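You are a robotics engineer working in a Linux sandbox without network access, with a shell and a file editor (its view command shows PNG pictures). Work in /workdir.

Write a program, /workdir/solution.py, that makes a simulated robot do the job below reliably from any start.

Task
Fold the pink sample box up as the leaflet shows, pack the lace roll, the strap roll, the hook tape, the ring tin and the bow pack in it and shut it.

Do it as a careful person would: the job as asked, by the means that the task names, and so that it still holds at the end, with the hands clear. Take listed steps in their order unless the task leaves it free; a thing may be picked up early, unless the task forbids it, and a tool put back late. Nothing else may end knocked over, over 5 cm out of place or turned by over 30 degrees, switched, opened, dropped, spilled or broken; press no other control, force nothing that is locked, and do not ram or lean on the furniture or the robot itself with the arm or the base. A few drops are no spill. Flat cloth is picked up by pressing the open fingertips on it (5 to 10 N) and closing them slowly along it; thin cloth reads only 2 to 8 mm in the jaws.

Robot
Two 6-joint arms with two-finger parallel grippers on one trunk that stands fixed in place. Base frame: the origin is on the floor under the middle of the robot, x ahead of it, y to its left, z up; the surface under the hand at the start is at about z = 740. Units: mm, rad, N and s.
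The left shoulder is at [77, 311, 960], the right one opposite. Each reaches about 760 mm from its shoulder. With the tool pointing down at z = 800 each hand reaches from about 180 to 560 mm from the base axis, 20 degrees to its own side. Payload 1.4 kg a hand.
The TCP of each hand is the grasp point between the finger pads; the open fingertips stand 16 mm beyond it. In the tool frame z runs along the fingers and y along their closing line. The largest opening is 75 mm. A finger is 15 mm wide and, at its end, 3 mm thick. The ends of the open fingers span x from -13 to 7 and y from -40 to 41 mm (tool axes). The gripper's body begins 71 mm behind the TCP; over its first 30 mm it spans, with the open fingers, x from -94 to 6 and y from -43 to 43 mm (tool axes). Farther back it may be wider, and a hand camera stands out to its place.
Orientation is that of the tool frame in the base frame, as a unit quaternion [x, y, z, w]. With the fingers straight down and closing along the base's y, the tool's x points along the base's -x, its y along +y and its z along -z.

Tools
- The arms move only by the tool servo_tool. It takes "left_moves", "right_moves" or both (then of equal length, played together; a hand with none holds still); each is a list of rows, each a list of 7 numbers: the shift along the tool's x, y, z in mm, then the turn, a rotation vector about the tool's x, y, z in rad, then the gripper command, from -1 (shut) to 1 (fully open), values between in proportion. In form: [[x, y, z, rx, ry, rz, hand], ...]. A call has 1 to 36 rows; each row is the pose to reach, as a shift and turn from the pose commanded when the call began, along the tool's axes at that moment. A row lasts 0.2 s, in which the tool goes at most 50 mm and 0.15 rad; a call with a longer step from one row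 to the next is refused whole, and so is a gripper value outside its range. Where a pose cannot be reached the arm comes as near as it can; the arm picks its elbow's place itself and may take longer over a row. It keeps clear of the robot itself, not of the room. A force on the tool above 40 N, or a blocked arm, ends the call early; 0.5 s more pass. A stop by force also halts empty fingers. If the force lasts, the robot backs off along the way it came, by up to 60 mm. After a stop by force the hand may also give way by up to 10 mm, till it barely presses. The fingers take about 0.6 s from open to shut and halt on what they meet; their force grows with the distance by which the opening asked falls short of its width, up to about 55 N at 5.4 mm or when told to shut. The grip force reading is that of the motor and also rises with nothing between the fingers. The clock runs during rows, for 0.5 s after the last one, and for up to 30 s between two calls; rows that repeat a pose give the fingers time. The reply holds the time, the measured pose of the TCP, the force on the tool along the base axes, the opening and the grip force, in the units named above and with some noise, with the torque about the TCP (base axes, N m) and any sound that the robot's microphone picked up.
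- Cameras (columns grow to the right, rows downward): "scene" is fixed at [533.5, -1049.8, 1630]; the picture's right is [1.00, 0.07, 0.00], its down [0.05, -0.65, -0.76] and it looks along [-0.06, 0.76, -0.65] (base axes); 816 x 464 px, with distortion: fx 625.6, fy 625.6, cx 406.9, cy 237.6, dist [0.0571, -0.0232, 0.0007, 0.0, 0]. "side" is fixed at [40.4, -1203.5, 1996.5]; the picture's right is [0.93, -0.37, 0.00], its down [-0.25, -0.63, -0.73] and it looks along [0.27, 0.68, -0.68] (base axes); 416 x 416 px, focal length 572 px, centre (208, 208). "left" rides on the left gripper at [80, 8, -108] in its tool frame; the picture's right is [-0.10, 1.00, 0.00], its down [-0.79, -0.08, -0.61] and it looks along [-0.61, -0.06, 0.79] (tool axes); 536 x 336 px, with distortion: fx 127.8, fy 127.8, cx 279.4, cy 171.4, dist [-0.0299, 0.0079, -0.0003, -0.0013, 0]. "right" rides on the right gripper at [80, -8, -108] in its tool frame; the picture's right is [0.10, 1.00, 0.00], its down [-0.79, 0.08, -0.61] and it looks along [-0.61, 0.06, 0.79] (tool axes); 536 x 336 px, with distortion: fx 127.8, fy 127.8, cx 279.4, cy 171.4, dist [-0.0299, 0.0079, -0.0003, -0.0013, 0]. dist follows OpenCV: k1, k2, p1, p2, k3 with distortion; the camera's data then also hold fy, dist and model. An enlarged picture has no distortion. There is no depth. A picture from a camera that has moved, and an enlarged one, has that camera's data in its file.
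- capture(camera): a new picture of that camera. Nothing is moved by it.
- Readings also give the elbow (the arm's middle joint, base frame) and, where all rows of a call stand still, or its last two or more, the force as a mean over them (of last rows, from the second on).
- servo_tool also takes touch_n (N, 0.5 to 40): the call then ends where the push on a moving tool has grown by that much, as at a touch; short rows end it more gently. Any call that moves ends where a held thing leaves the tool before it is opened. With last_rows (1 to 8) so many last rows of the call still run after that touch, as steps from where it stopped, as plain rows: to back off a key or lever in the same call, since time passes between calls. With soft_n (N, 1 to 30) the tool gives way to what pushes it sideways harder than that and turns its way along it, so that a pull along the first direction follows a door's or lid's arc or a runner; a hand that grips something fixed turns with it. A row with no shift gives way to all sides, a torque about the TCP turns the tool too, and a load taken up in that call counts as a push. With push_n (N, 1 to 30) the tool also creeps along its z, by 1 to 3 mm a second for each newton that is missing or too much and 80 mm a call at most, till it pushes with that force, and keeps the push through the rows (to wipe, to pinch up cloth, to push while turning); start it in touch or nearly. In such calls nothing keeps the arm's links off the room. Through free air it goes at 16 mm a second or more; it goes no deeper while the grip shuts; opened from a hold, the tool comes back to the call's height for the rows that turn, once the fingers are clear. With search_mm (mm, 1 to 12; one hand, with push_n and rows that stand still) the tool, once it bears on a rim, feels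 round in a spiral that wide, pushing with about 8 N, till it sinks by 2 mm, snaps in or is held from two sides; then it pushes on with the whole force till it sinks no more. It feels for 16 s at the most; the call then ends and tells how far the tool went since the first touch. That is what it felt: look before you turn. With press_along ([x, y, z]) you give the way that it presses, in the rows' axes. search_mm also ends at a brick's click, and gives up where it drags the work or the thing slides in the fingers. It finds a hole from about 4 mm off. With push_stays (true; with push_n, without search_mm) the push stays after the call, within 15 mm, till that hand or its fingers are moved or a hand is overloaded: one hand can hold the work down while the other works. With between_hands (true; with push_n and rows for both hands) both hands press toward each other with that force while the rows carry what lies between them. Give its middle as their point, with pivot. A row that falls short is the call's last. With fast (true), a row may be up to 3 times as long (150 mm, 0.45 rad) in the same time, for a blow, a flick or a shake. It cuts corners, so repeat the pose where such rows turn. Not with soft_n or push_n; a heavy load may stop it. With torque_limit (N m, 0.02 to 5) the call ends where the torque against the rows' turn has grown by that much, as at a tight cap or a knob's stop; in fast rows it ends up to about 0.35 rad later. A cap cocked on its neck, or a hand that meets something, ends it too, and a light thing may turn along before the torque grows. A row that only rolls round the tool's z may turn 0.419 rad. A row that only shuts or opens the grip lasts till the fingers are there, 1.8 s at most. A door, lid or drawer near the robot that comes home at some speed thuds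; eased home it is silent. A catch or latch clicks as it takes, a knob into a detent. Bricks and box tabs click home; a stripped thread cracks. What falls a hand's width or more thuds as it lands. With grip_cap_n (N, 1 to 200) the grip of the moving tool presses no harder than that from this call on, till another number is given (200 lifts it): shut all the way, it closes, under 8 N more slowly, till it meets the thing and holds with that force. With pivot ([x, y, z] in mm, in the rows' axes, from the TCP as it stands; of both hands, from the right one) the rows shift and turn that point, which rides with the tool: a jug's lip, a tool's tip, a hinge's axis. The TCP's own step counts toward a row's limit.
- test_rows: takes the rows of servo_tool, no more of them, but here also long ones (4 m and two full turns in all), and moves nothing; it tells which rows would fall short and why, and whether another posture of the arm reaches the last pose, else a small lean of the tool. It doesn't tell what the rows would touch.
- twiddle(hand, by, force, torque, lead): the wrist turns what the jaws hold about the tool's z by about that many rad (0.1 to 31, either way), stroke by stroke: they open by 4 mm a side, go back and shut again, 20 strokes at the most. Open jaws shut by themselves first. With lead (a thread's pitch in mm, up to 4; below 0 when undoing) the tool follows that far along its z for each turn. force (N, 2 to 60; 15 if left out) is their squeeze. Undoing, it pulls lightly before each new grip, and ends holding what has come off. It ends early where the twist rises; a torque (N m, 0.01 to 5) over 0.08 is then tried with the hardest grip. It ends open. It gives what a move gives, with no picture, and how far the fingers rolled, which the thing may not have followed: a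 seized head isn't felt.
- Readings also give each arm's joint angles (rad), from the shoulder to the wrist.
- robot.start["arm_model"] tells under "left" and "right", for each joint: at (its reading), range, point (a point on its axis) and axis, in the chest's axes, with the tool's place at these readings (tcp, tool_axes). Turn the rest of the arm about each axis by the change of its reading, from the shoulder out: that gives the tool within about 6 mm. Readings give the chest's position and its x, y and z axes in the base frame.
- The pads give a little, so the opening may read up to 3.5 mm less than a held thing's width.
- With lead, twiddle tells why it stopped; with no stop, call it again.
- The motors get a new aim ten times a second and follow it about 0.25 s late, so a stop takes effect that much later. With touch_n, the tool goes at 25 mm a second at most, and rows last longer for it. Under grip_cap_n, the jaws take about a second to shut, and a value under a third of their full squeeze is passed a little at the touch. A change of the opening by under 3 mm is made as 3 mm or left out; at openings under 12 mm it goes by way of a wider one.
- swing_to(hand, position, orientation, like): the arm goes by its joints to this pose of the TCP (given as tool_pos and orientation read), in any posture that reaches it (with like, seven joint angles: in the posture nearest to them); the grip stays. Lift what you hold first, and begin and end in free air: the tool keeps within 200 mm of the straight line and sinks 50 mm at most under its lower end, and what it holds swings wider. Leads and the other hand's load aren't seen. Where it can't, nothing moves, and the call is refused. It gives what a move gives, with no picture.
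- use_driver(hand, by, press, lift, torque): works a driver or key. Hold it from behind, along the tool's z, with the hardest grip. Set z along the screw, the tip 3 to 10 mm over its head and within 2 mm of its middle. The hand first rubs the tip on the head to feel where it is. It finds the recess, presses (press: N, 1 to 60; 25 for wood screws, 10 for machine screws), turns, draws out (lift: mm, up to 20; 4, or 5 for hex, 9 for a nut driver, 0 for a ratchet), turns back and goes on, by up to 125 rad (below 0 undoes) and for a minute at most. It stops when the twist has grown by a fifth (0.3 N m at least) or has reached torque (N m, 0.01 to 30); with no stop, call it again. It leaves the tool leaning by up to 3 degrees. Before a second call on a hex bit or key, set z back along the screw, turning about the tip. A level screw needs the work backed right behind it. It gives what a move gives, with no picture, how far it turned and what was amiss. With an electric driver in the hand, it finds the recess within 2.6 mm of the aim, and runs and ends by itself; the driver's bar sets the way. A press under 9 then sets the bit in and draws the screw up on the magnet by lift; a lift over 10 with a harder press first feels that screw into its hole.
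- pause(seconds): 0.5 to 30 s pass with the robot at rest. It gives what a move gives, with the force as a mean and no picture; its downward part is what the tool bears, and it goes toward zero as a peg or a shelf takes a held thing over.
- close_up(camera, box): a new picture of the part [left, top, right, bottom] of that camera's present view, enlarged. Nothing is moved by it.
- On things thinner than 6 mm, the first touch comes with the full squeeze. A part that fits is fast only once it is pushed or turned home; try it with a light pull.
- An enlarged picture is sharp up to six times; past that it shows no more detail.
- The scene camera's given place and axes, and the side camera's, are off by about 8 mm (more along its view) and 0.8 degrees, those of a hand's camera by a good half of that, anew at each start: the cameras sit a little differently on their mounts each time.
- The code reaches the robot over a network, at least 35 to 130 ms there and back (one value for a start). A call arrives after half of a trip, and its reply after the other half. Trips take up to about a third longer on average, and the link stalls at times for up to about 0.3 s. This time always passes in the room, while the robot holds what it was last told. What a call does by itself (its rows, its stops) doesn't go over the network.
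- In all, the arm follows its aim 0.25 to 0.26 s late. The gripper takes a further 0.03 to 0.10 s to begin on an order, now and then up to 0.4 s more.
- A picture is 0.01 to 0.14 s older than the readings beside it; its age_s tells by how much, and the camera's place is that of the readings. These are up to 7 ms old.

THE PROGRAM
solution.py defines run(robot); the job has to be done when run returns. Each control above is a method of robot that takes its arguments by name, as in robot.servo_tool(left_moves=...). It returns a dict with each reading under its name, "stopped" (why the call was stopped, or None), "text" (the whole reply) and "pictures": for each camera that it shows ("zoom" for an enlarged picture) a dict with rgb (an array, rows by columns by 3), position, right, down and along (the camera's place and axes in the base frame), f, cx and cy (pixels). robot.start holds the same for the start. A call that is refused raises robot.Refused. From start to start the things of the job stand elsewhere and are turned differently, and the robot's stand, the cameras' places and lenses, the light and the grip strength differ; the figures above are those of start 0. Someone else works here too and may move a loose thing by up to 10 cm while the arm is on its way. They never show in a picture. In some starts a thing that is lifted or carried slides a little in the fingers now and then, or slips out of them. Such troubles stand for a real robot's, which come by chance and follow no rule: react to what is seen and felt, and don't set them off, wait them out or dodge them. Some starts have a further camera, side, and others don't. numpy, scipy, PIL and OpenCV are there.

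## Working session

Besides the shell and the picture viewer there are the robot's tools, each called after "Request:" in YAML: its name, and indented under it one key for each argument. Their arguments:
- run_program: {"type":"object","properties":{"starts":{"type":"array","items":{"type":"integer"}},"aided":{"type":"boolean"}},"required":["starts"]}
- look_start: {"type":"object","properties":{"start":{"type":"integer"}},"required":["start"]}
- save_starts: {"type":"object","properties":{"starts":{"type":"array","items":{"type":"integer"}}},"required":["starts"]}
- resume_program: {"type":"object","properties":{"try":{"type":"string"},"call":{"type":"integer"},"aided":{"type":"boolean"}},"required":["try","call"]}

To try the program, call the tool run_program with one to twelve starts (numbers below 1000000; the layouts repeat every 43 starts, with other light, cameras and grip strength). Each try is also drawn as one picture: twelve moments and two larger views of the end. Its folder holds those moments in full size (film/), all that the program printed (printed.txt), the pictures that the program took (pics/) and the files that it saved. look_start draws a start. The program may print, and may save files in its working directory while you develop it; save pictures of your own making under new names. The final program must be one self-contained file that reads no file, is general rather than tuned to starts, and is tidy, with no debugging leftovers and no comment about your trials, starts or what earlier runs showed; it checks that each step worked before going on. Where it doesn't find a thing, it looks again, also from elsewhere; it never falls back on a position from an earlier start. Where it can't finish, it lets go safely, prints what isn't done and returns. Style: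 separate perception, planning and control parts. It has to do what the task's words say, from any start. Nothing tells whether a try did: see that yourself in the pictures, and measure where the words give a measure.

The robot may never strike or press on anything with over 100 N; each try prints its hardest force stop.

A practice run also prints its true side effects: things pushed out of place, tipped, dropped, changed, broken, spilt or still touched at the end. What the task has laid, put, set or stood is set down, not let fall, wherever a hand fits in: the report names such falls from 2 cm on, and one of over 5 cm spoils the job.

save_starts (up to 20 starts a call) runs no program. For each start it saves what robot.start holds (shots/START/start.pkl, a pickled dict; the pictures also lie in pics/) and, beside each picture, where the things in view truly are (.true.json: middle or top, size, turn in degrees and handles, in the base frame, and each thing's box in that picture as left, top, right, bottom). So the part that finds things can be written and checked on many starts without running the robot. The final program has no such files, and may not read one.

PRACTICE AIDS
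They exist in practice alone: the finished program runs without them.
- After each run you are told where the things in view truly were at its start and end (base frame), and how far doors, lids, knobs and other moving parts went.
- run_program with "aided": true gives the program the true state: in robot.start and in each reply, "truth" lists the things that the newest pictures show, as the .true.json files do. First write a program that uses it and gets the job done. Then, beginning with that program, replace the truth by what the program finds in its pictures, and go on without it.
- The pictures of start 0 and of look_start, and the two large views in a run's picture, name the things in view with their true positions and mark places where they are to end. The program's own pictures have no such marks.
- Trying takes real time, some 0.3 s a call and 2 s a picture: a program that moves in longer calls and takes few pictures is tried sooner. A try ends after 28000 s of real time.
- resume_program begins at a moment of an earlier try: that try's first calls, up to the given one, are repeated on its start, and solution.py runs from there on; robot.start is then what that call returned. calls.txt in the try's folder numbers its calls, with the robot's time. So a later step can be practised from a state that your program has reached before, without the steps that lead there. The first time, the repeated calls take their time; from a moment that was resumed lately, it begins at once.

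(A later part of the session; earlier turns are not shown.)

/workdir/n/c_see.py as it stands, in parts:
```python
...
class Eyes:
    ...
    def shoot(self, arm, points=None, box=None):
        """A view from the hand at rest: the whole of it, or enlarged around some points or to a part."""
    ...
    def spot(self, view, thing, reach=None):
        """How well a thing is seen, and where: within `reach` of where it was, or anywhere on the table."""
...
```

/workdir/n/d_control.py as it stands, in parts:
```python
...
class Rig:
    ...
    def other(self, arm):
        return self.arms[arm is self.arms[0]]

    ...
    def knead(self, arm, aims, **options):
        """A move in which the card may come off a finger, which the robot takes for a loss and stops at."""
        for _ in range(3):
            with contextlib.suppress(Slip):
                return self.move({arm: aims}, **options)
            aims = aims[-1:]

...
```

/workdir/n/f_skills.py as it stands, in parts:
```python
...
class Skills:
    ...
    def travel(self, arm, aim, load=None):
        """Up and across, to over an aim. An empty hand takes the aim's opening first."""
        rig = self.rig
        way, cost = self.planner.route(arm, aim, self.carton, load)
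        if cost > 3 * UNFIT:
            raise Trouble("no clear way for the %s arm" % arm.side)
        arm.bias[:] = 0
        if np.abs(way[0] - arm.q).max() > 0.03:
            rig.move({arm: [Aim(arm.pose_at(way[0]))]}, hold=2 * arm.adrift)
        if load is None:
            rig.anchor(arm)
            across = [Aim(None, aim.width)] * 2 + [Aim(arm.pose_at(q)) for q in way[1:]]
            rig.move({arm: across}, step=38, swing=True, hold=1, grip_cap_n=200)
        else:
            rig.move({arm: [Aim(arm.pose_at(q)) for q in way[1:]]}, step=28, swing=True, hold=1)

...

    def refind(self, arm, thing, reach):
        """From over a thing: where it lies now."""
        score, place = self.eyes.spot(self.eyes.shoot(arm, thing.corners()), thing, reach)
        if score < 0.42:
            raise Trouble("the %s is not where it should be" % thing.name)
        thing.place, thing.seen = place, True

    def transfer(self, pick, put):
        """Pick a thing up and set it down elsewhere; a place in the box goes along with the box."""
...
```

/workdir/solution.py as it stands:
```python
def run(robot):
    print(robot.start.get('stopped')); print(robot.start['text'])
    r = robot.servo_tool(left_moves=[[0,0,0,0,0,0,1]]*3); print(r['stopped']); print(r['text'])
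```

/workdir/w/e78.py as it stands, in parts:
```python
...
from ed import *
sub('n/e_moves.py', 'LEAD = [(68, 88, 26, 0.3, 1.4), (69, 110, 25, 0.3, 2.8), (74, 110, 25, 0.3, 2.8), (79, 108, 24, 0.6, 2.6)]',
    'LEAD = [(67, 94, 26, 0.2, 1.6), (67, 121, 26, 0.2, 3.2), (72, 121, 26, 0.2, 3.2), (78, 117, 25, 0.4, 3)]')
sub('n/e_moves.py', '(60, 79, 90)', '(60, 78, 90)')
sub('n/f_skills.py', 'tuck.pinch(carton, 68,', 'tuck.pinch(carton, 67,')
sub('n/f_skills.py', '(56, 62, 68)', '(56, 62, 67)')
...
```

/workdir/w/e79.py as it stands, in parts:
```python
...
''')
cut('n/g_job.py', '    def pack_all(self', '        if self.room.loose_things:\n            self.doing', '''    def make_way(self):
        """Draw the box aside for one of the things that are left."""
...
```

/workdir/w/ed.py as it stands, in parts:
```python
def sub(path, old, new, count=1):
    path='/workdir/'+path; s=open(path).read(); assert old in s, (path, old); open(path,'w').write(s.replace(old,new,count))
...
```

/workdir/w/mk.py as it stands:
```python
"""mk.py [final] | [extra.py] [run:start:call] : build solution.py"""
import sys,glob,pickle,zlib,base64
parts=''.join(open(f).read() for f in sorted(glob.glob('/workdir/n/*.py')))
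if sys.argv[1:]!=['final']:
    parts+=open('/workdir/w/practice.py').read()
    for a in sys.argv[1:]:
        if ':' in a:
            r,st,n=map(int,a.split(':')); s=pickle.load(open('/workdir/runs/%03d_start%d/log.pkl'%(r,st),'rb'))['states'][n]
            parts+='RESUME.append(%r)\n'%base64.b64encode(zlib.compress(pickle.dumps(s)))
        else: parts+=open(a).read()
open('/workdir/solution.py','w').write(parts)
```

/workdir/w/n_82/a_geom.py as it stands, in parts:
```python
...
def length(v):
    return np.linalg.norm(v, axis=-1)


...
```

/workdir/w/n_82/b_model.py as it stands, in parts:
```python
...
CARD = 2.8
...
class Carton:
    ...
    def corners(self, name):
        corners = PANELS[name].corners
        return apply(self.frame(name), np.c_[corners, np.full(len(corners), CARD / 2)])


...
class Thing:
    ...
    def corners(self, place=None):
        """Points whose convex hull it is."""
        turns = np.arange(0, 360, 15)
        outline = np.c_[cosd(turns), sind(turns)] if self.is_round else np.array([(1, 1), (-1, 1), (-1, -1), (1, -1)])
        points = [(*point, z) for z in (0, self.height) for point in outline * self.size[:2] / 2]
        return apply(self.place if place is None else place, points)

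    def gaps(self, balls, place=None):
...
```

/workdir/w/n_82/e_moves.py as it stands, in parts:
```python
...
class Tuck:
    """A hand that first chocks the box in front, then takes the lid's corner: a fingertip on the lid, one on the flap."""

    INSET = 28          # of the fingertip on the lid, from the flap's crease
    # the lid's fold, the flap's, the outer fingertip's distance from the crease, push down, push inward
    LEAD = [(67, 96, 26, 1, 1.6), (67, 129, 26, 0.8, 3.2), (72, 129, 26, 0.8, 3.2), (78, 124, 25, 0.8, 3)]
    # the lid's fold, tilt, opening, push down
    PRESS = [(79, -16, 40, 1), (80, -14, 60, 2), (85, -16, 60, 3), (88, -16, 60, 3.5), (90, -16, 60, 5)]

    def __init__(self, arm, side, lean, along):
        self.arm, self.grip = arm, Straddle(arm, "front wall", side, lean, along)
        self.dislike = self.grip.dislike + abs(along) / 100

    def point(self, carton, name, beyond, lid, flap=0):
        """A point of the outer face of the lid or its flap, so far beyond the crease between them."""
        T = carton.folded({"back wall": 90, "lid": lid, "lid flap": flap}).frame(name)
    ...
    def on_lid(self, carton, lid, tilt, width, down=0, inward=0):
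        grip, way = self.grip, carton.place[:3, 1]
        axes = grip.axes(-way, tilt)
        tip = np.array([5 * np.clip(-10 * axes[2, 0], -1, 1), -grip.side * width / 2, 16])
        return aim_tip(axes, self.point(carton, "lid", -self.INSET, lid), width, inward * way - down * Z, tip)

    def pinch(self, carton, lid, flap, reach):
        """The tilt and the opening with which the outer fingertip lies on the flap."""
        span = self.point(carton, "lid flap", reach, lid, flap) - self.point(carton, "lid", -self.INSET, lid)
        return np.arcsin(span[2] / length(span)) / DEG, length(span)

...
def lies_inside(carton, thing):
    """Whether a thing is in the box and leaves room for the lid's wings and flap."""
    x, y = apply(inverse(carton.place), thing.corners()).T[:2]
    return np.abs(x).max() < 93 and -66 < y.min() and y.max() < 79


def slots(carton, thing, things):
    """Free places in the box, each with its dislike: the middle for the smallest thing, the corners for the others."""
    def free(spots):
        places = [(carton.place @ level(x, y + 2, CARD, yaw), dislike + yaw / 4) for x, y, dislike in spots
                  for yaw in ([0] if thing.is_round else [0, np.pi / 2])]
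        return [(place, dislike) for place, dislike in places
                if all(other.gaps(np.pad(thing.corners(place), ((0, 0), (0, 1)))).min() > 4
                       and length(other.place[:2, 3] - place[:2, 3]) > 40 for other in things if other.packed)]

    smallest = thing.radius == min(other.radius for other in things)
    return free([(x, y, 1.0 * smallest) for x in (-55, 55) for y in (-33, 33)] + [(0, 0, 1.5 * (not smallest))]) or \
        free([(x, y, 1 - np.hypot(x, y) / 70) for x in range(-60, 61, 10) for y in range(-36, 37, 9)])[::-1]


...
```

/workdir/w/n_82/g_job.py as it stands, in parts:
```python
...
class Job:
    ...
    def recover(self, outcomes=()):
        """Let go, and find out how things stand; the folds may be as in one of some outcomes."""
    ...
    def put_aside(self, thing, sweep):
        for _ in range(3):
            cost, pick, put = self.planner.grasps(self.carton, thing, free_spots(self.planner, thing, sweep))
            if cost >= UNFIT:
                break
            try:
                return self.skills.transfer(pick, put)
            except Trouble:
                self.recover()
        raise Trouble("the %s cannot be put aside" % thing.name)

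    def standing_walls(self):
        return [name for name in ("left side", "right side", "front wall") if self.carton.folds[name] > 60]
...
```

```bash
cd /workdir && python3 - <<'EOF'
import sys; sys.path.insert(0,'w')
from ed import *
sub('n/e_moves.py','''    PRESS = [(79, -16, 40, 1), (80, -14, 60, 2), (85, -16, 60, 3), (88, -16, 60, 3.5), (90, -16, 60, 5)]''',
'''    PRESS = [(82, -20, 27, 2), (83, -14, 42, 2.5), (85, -14, 60, 3), (88, -16, 60, 3.5), (90, -16, 60, 5)]''')
sub('n/f_skills.py','''        arm.bias[:] = 0
        for step in tuck.PRESS:
            if arm.tip()[2] > self.room.height + WALL + 2:
                rig.knead(arm, [tuck.on_lid(carton, *step)], step=6, turn=0.06, hold=3)
''','''        steps = [(step[0], *tuck.pinch(carton, *step[:3]), step[3])] + tuck.PRESS
        for first, last in zip(steps, steps[1:]):
            if arm.tip()[2] > self.room.height + WALL + 2:
                rig.knead(arm, [tuck.on_lid(carton, *step) for step in np.linspace(first, last, 5)[1:]], step=6, turn=0.06, hold=2)
            arm.bias /= 2
''')
sub('n/f_skills.py','''    def refind(self, arm, thing, reach):
        """From over a thing: where it lies now."""
        score, place = self.eyes.spot(self.eyes.shoot(arm, thing.corners()), thing, reach)
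        if score < 0.42:''','''    def refind(self, arm, thing, reach):
        """From over a thing: where it lies now. In the box it shows less well."""
        score, place = self.eyes.spot(self.eyes.shoot(arm, thing.corners()), thing, reach)
        if score < (0.27 if lies_inside(self.carton, thing) else 0.42):''')
sub('n/g_job.py','''                self.skills.transfer(pick, put)
                thing.packed = lies_inside(self.carton, thing)
            except Trouble as trouble:
                print("%s: %s; trying again" % (self.doing, trouble))
                self.recover()
''','''                self.skills.transfer(pick, put)
            except Trouble as trouble:
                print("%s: %s; trying again" % (self.doing, trouble))
                self.recover()
            thing.packed = thing.seen and lies_inside(self.carton, thing)
''')
EOF
grep -n "def find_thing" -B45 -A40 n/c_see.py | sed -n '1,120p'
```

```text
349-    grid = plane_grid(np.arange(150, 760, cell), np.arange(-450, 520, cell), height)
350-    scores, found = np.nan_to_num(2 * view.from_above(view.pink, grid) - 1), []
351-    for turn in turns:
352-        response = match(scores, cv2.warpAffine(template, cv2.getRotationMatrix2D((55, 55), turn, 1), template.shape))
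353-        found.append((response.max(), turn, response.argmax()))
354-    places = {}
355-    for _, turn, index in sorted(found, reverse=True):
356-        if len(places) < 3 and all(abs(wrapped((turn - other) * DEG)) > 15 * DEG for other in places):
357-            places[turn] = shifted(about(Z, middle, turn * DEG) @ carton.place, (grid.reshape(-1, 3)[index] - middle) * [1, 1, 0])
358-    return list(places.values())
359-
360-
361-# ---------------------------------------------------------------------------
362-# Perception: the things to pack, the table and the leaflet
363-# ---------------------------------------------------------------------------
364-
365-NEAREST_VIEW = 180      # nearer than this, the robot's own trunk hides the table
366-
367-
368-def likeness(view, thing, grid):
369-    """For points at the height of a thing's top: maps, from -1 to 1, of how much they look like it."""
370-    chroma = view.from_above(view.chroma, grid)
371-    if thing.name in COLOURS:
372-        apart = {name: length(chroma - colour) for name, colour in COLOURS.items()}
373-        own = apart.pop(thing.name)
374-        rest = np.min(list(apart.values()), 0)
375-        return [3 * (rest - own) / (rest + own)]
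376-    brightness, cell = view.from_above(view.brightness, grid), grid[1, 0, 0] - grid[0, 0, 0]
377-    ground = np.nan_to_num(brightness, nan=np.median(view.brightness[view.free > 0]))
378-    for operation, size in ((cv2.MORPH_OPEN, 16), (cv2.MORPH_CLOSE, 85)):
379-        ground = cv2.morphologyEx(ground, operation, np.ones((int(size / cell) | 1,) * 2))
380-    return [np.minimum(ground - brightness - darker, 0.3 - length(chroma)) / 0.1 for darker in (0.4, 0.55, 0.7)]
381-
382-
383-def silhouette(thing, place, eye, cell):
384-    """A template of the thing's outline, as seen from the eye and drawn at the height of its top."""
385-    half, top = int((thing.radius + 60) / cell), apply(place, Z * thing.height)
386-    rays = thing.corners(place) - eye
387-    points = (eye + rays * (top[2] - eye[2]) / rays[:, 2:] - top)[:, 1::-1] / cell + half
388-    shape = np.zeros((2 * half + 1,) * 2, np.uint8)
389-    cv2.fillConvexPoly(shape, cv2.convexHull(np.int32(16 * points)), 1, shift=4)
390-    core = cv2.distanceTransform(shape, cv2.DIST_L2, 3) > 9 / cell
391-    return with_rim(shape, int(round(6 / cell))) - core
392-
393-
394:def find_thing(view, thing, xs, ys, floor):
395-    """How well (up to 1) the best match within these ranges fits, and the thing's place there."""
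396-    place, yaws = level(np.mean(xs), np.mean(ys), floor, 0), np.arange(0, 180, 10) * DEG
397-    eye = place[:3, 3] + Z * 1e4
398-    for cell, reach in ((3, min(45, xs[1] - xs[0])), (3, 8), (1, 0)):
399-        margin = thing.radius + 60
400-        grid = plane_grid(np.arange(xs[0] - margin, xs[1] + margin, cell), np.arange(ys[0] - margin, ys[1] + margin, cell),
401-                          floor + thing.height)
402-        maps = [cv2.morphologyEx(np.float32(np.nan_to_num(np.clip(scores, -1, 1))), cv2.MORPH_CLOSE, disc(7 // cell))
403-                for scores in likeness(view, thing, grid)]
404-        found, inner = [], slice(int(margin / cell), -int(margin / cell))
405-        for scores, yaw in itertools.product(maps, [0] if thing.is_round else yaws):
406-            response = match(scores, silhouette(thing, level(*place[:3, 3], yaw), eye, cell))[inner, inner]
407-            found.append((response.max(), yaw, *grid[inner, inner].reshape(-1, 3)[response.argmax(), :2]))
408-        score, yaw, x, y = max(found)
409-        place, eye = level(x, y, floor, yaw), view.camera[:3, 3]
410-        xs, ys = (x - reach, x + reach), (y - reach, y + reach)
411-        if reach < 10:
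412-            yaws = yaw + np.arange(-8, 9, 2) * DEG
413-    return score, place
414-
415-
416-def find_rim(views, grid):
417-    """The first row of a grid along which (or nearly so) a sharp step runs, if any. Shadows are softer than rims."""
418-    steps = []
419-    for view in views:
420-        colours = view.from_above(np.dstack([view.brightness, view.chroma]), grid)
421-        colours[view.from_above(view.pink, grid) > 0.5] = np.nan
422-        change = colours[3:] - colours[:-3]
423-        steps.append(length(change[3:-3] - (change[6:] + change[:-6]) / 2))
424-    steps = np.ma.masked_invalid(np.hstack(steps))
425-    columns, profiles = np.tile(np.linspace(-1, 1, grid.shape[1]), len(views)), []
426-    for skew in np.arange(-9, 10, 1.5):
427-        rows = np.clip(np.arange(len(steps))[:, None] + np.round(skew * columns).astype(int), 0, len(steps) - 1)
428-        line = steps[rows, np.arange(len(columns))]
429-        profiles.append(np.ma.median(line, 1).filled(0) * (line.count(1) > 25))
430-    profile = np.max(profiles, 0) - np.min(profiles[len(profiles) // 2][:8])
431-    if profile.max() < 0.06:
432-        return None
433-    first = np.argmax(profile > min(0.12, 0.6 * profile.max()))
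434-    return first + profile[first:first + 9].argmax() + 4
--
610-        self.carton = carton
611-
612-    def track(self, view, drift):
613-        """Fit the carton to a view; it may have shifted by about `drift`. False if it is not found there."""
614-        view, place = view.without(self.room.things), self.carton.place
615-        place = level(*place[:2, 3], self.room.height, yaw_of(place))
616-
617-        def best_fit(place, drift):
618-            doubt = np.r_[0.4 * DEG, 0.4 * DEG, drift * DEG / 3, drift, drift, 1.2, self.spreads]
619-            fits = [Fit(view, self.carton.folded(outcome).placed(place), doubt, place[:3, 3], rounds)
620-                    for outcome in self.outcomes for rounds in ((Fit.NEAR, Fit.NEAR), (Fit.WIDE, Fit.MIDDLE, Fit.NEAR))]
621-            return max(fits, key=lambda fit: fit.score).refine().searched()
622-
623-        fit = best_fit(place, drift)
624-        if not fit.clean:
625-            places = likely_places(view, fit.carton.placed(place), self.room.height, range(-30, 31, 5))
626-            fit = max([fit] + [best_fit(place, 9) for place in places[:2]], key=lambda other: other.score + 8 * (other is fit))
627-        self.fit = fit
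628-        found = fit.good and self.room.has_room_for(fit.carton)
629-        if found:
630-            self.believe(fit.carton)
631-            touched = np.abs(list(self.carton.folds.values())) > 4
632-            self.spreads = np.hypot(np.sqrt(np.diag(fit.covariance)[6:]), np.where(touched, 1.2, 0.3))
633-            self.outcomes, self.room.rivals = [{}], []
634-        return found
635-
636-    def spot(self, view, thing, reach=None):
637-        """How well a thing is seen, and where: within `reach` of where it was, or anywhere on the table."""
638-        room = self.room
639-        xs, ys, floor = (room.near_edge, room.near_edge + 560), (room.ends[0] + 15, room.ends[1] - 15), room.height
640-        if reach and thing.place is not None:
641-            x, y, floor = thing.place[:3, 3]
642-            xs, ys = (x - reach, x + reach), (y - reach, y + reach)
```

```bash
cd /workdir && python3 - <<'EOF'
import sys; sys.path.insert(0,'w')
from ed import *
sub('n/c_see.py','''            x, y, floor = thing.place[:3, 3]
            xs, ys = (x - reach, x + reach), (y - reach, y + reach)''','''            x, y, z = thing.place[:3, 3]
            xs, ys, floor = (x - reach, x + reach), (y - reach, y + reach), z if z < room.height + 2 * CARD else floor''')
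sub('n/g_job.py','''            thing.packed = thing.seen and lies_inside(self.carton, thing)
''','''            thing.packed = thing.seen and lies_inside(self.carton, thing) and lies_apart(thing.place, self.room.things)
''')
sub('n/e_moves.py','''def slots(carton, thing, things):''','''def lies_apart(place, things):
    """Whether a thing at this place cannot be lying on a packed one."""
    return all(length(other.place[:2, 3] - place[:2, 3]) > 40 for other in things if other.packed)


def slots(carton, thing, things):''')
sub('n/e_moves.py','''        return [(place, dislike) for place, dislike in places
                if all(other.gaps(np.pad(thing.corners(place), ((0, 0), (0, 1)))).min() > 4
                       and length(other.place[:2, 3] - place[:2, 3]) > 40 for other in things if other.packed)]''','''        return [(place, dislike) for place, dislike in places if lies_apart(place, things)
                and all(other.gaps(np.pad(thing.corners(place), ((0, 0), (0, 1)))).min() > 4 for other in things if other.packed)]''')
EOF
grep -n "CARD =\|^CARD\|WALL" n/b_model.py | head -5; grep -n "class Thing" -A32 n/b_model.py | head -60; cat w/mocks.sh; time bash w/mocks.sh 9 11; tail -n 3 w/mocks/9.txt w/mocks/11.txt | cut -c1-200
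```

```text
113:CARD = 2.8
114:WALL = 47.0         # the height of a standing wall's top over the table
217:class Thing:
218-    """Something to pack: a drum or a block that stands on the table."""
219-
220-    def __init__(self, name, size, is_round):
221-        self.name, self.size, self.is_round = name, np.array(size, float), is_round
222-        self.height = self.size[2]
223-        self.radius = self.size[0] / 2 if is_round else length(self.size[:2]) / 2
224-        self.place = None           # the middle of its underside
225-        self.seen = self.packed = False
226-
227-    def corners(self, place=None):
228-        """Points whose convex hull it is."""
229-        turns = np.arange(0, 360, 15)
230-        outline = np.c_[cosd(turns), sind(turns)] if self.is_round else np.array([(1, 1), (-1, 1), (-1, -1), (1, -1)])
231-        points = [(*point, z) for z in (0, self.height) for point in outline * self.size[:2] / 2]
232-        return apply(self.place if place is None else place, points)
233-
234-    def gaps(self, balls, place=None):
235-        local = np.abs(apply(inverse(self.place if place is None else place), balls[..., :3]) - Z * self.height / 2)
236-        if self.is_round:
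237-            beside = np.maximum(length(local[..., :2]) - self.radius, 0)
238-        else:
239-            beside = length(np.maximum(local[..., :2] - self.size[:2] / 2, 0))
240-        return np.hypot(beside, np.maximum(local[..., 2] - self.height / 2, 0)) - balls[..., 3]
241-
242-
243-class Room:
244-    """The table, the leaflet that leans on its stand at the back, and the things to pack."""
245-
246-    LEAFLET_LEAN = 0.2
247-
248-    def __init__(self):
249-        self.height = 740.0
#!/bin/bash
cd /workdir; export OMP_NUM_THREADS=1
echo "$@" | tr ' ' '\n' | xargs -P 2 -I{} sh -c 'timeout 900 python3 w/mock.py {} > w/mocks/{}.txt 2>&1'
==> w/mocks/9.txt <==
  File "sol", line 2797, in fold_and_pack
  File "sol", line 2784, in pack_all
Trouble: the hands cannot get it into the box

==> w/mocks/11.txt <==
  File "sol", line 2797, in fold_and_pack
  File "sol", line 2784, in pack_all
Trouble: the hands cannot get it into the box
real	3m1.011s
user	4m56.670s
sys	0m22.114s
```

```bash
cd /workdir && grep -n "refind\|seen\|spot" w/mock.py; grep -c transfer w/mocks/9.txt; grep "transfer" w/mocks/9.txt | cut -c1-150 | head -8; sed -n '248,277p' n/b_model.py
```

```text
36:    job.skills.look=look; job.skills.refind=lambda *a:None; job.take_stock=lambda:None
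151
249/513s >> transfer Grasp(r lean=0 turn=180) Grasp(r lean=0 turn=180) cost 0.5 [ 338. -356.] -> [ 430. -465.] [149. 414.]
682/1390s >> transfer Grasp(r lean=0 turn=180) Grasp(r lean=0 turn=0) cost 0.0 [ 430. -465.] -> [426. -14.] [55. 35.]
702/1430s >> transfer Grasp(r lean=0 turn=0) Grasp(r lean=0 turn=0) cost 0.1 [426. -14.] -> [426. -14.] [55. 35.]
720/1455s >> transfer Grasp(r lean=0 turn=0) Grasp(r lean=0 turn=0) cost 0.0 [426. -14.] -> [426. -14.] [55. 35.]
738/1479s >> transfer Grasp(r lean=0 turn=0) Grasp(r lean=0 turn=0) cost -0.3 [426. -14.] -> [426. -14.] [55. 35.]
756/1503s >> transfer Grasp(r lean=0 turn=0) Grasp(r lean=0 turn=0) cost 0.1 [426. -14.] -> [426. -14.] [55. 35.]
774/1528s >> transfer Grasp(l lean=0 turn=80) Grasp(l lean=0 turn=300) cost 0.1 [533. 262.] -> [449.  48.] [ 55. -31.]
795/1567s >> transfer Grasp(l lean=0 turn=300) Grasp(l lean=0 turn=300) cost 0.7 [449.  48.] -> [449.  48.] [ 55. -31.]
    def __init__(self):
        self.height = 740.0
        # Until they have been seen, the bounds of the free space are taken to be tight.
        self.near_edge, self.ends = 0.0, (0.0, 0.0)
        self.leaflet_foot, self.leaflet_span = 560.0, (-400.0, 400.0)
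        self.rivals = []            # states, other than the likeliest, in which the box may be standing in the way
        self.things = [Thing("lace roll", (54, 54, 24), True), Thing("strap roll", (52, 52, 18), True),
                       Thing("hook tape", (48, 48, 28), True), Thing("ring tin", (47, 47, 20), True),
                       Thing("bow pack", (60, 40, 22), False)]

    @property
    def loose_things(self):
        return [thing for thing in self.things if not thing.packed]

    def leaflet_gaps(self, balls):
        before = self.leaflet_foot + self.LEAFLET_LEAN * (balls[..., 2] - self.height) - balls[..., 0]
        beside = np.maximum(self.leaflet_span[0] - balls[..., 1], balls[..., 1] - self.leaflet_span[1])
        return np.maximum(before, beside) - balls[..., 3]

    def has_room_for(self, carton):
        """Whether the box can be there at all, unlike its likenesses on the leaflet."""
        return carton.place[0, 3] > self.near_edge - 10 and self.leaflet_gaps(np.pad(carton.corners("base"), ((0, 0), (0, 1)))).min() > -30

    def shelf_gaps(self, balls):
        """Past the table's ends there may be furniture."""
        return np.minimum(balls[..., 1] - self.ends[0] + 120, self.ends[1] + 20 - balls[..., 1]) - balls[..., 3]

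    def thing_gaps(self, balls, spare=()):
        gaps = [thing.gaps(balls) for thing in self.things if thing.place is not None and thing not in spare]
        return np.min(gaps + [np.full(balls.shape[:-1], np.inf)], 0)
```

```bash
cd /workdir && sed -i 's/job.skills.refind=lambda \*a:None/job.skills.refind=lambda a,t,r:setattr(t,"seen",True)/' w/mock.py && bash w/mocks.sh 9 11; tail -qn 2 w/mocks/9.txt w/mocks/11.txt | cut -c1-200; python3 w/mk.py w/peeps.py
```

```text
793/1609s >> shut_lid LidPush(r name=back wall side=-1 lean=8 along=-25) Tuck(l name=front wall side=1 lean=0 along=-30) cost 1.5
cpu 105.54582810401917 calls 862 looks 108
831/1677s >> shut_lid LidPush(r name=back wall side=-1 lean=0 along=-25) Tuck(l name=front wall side=1 lean=0 along=-30) cost 1.6
cpu 54.88221096992493 calls 895 looks 108
```

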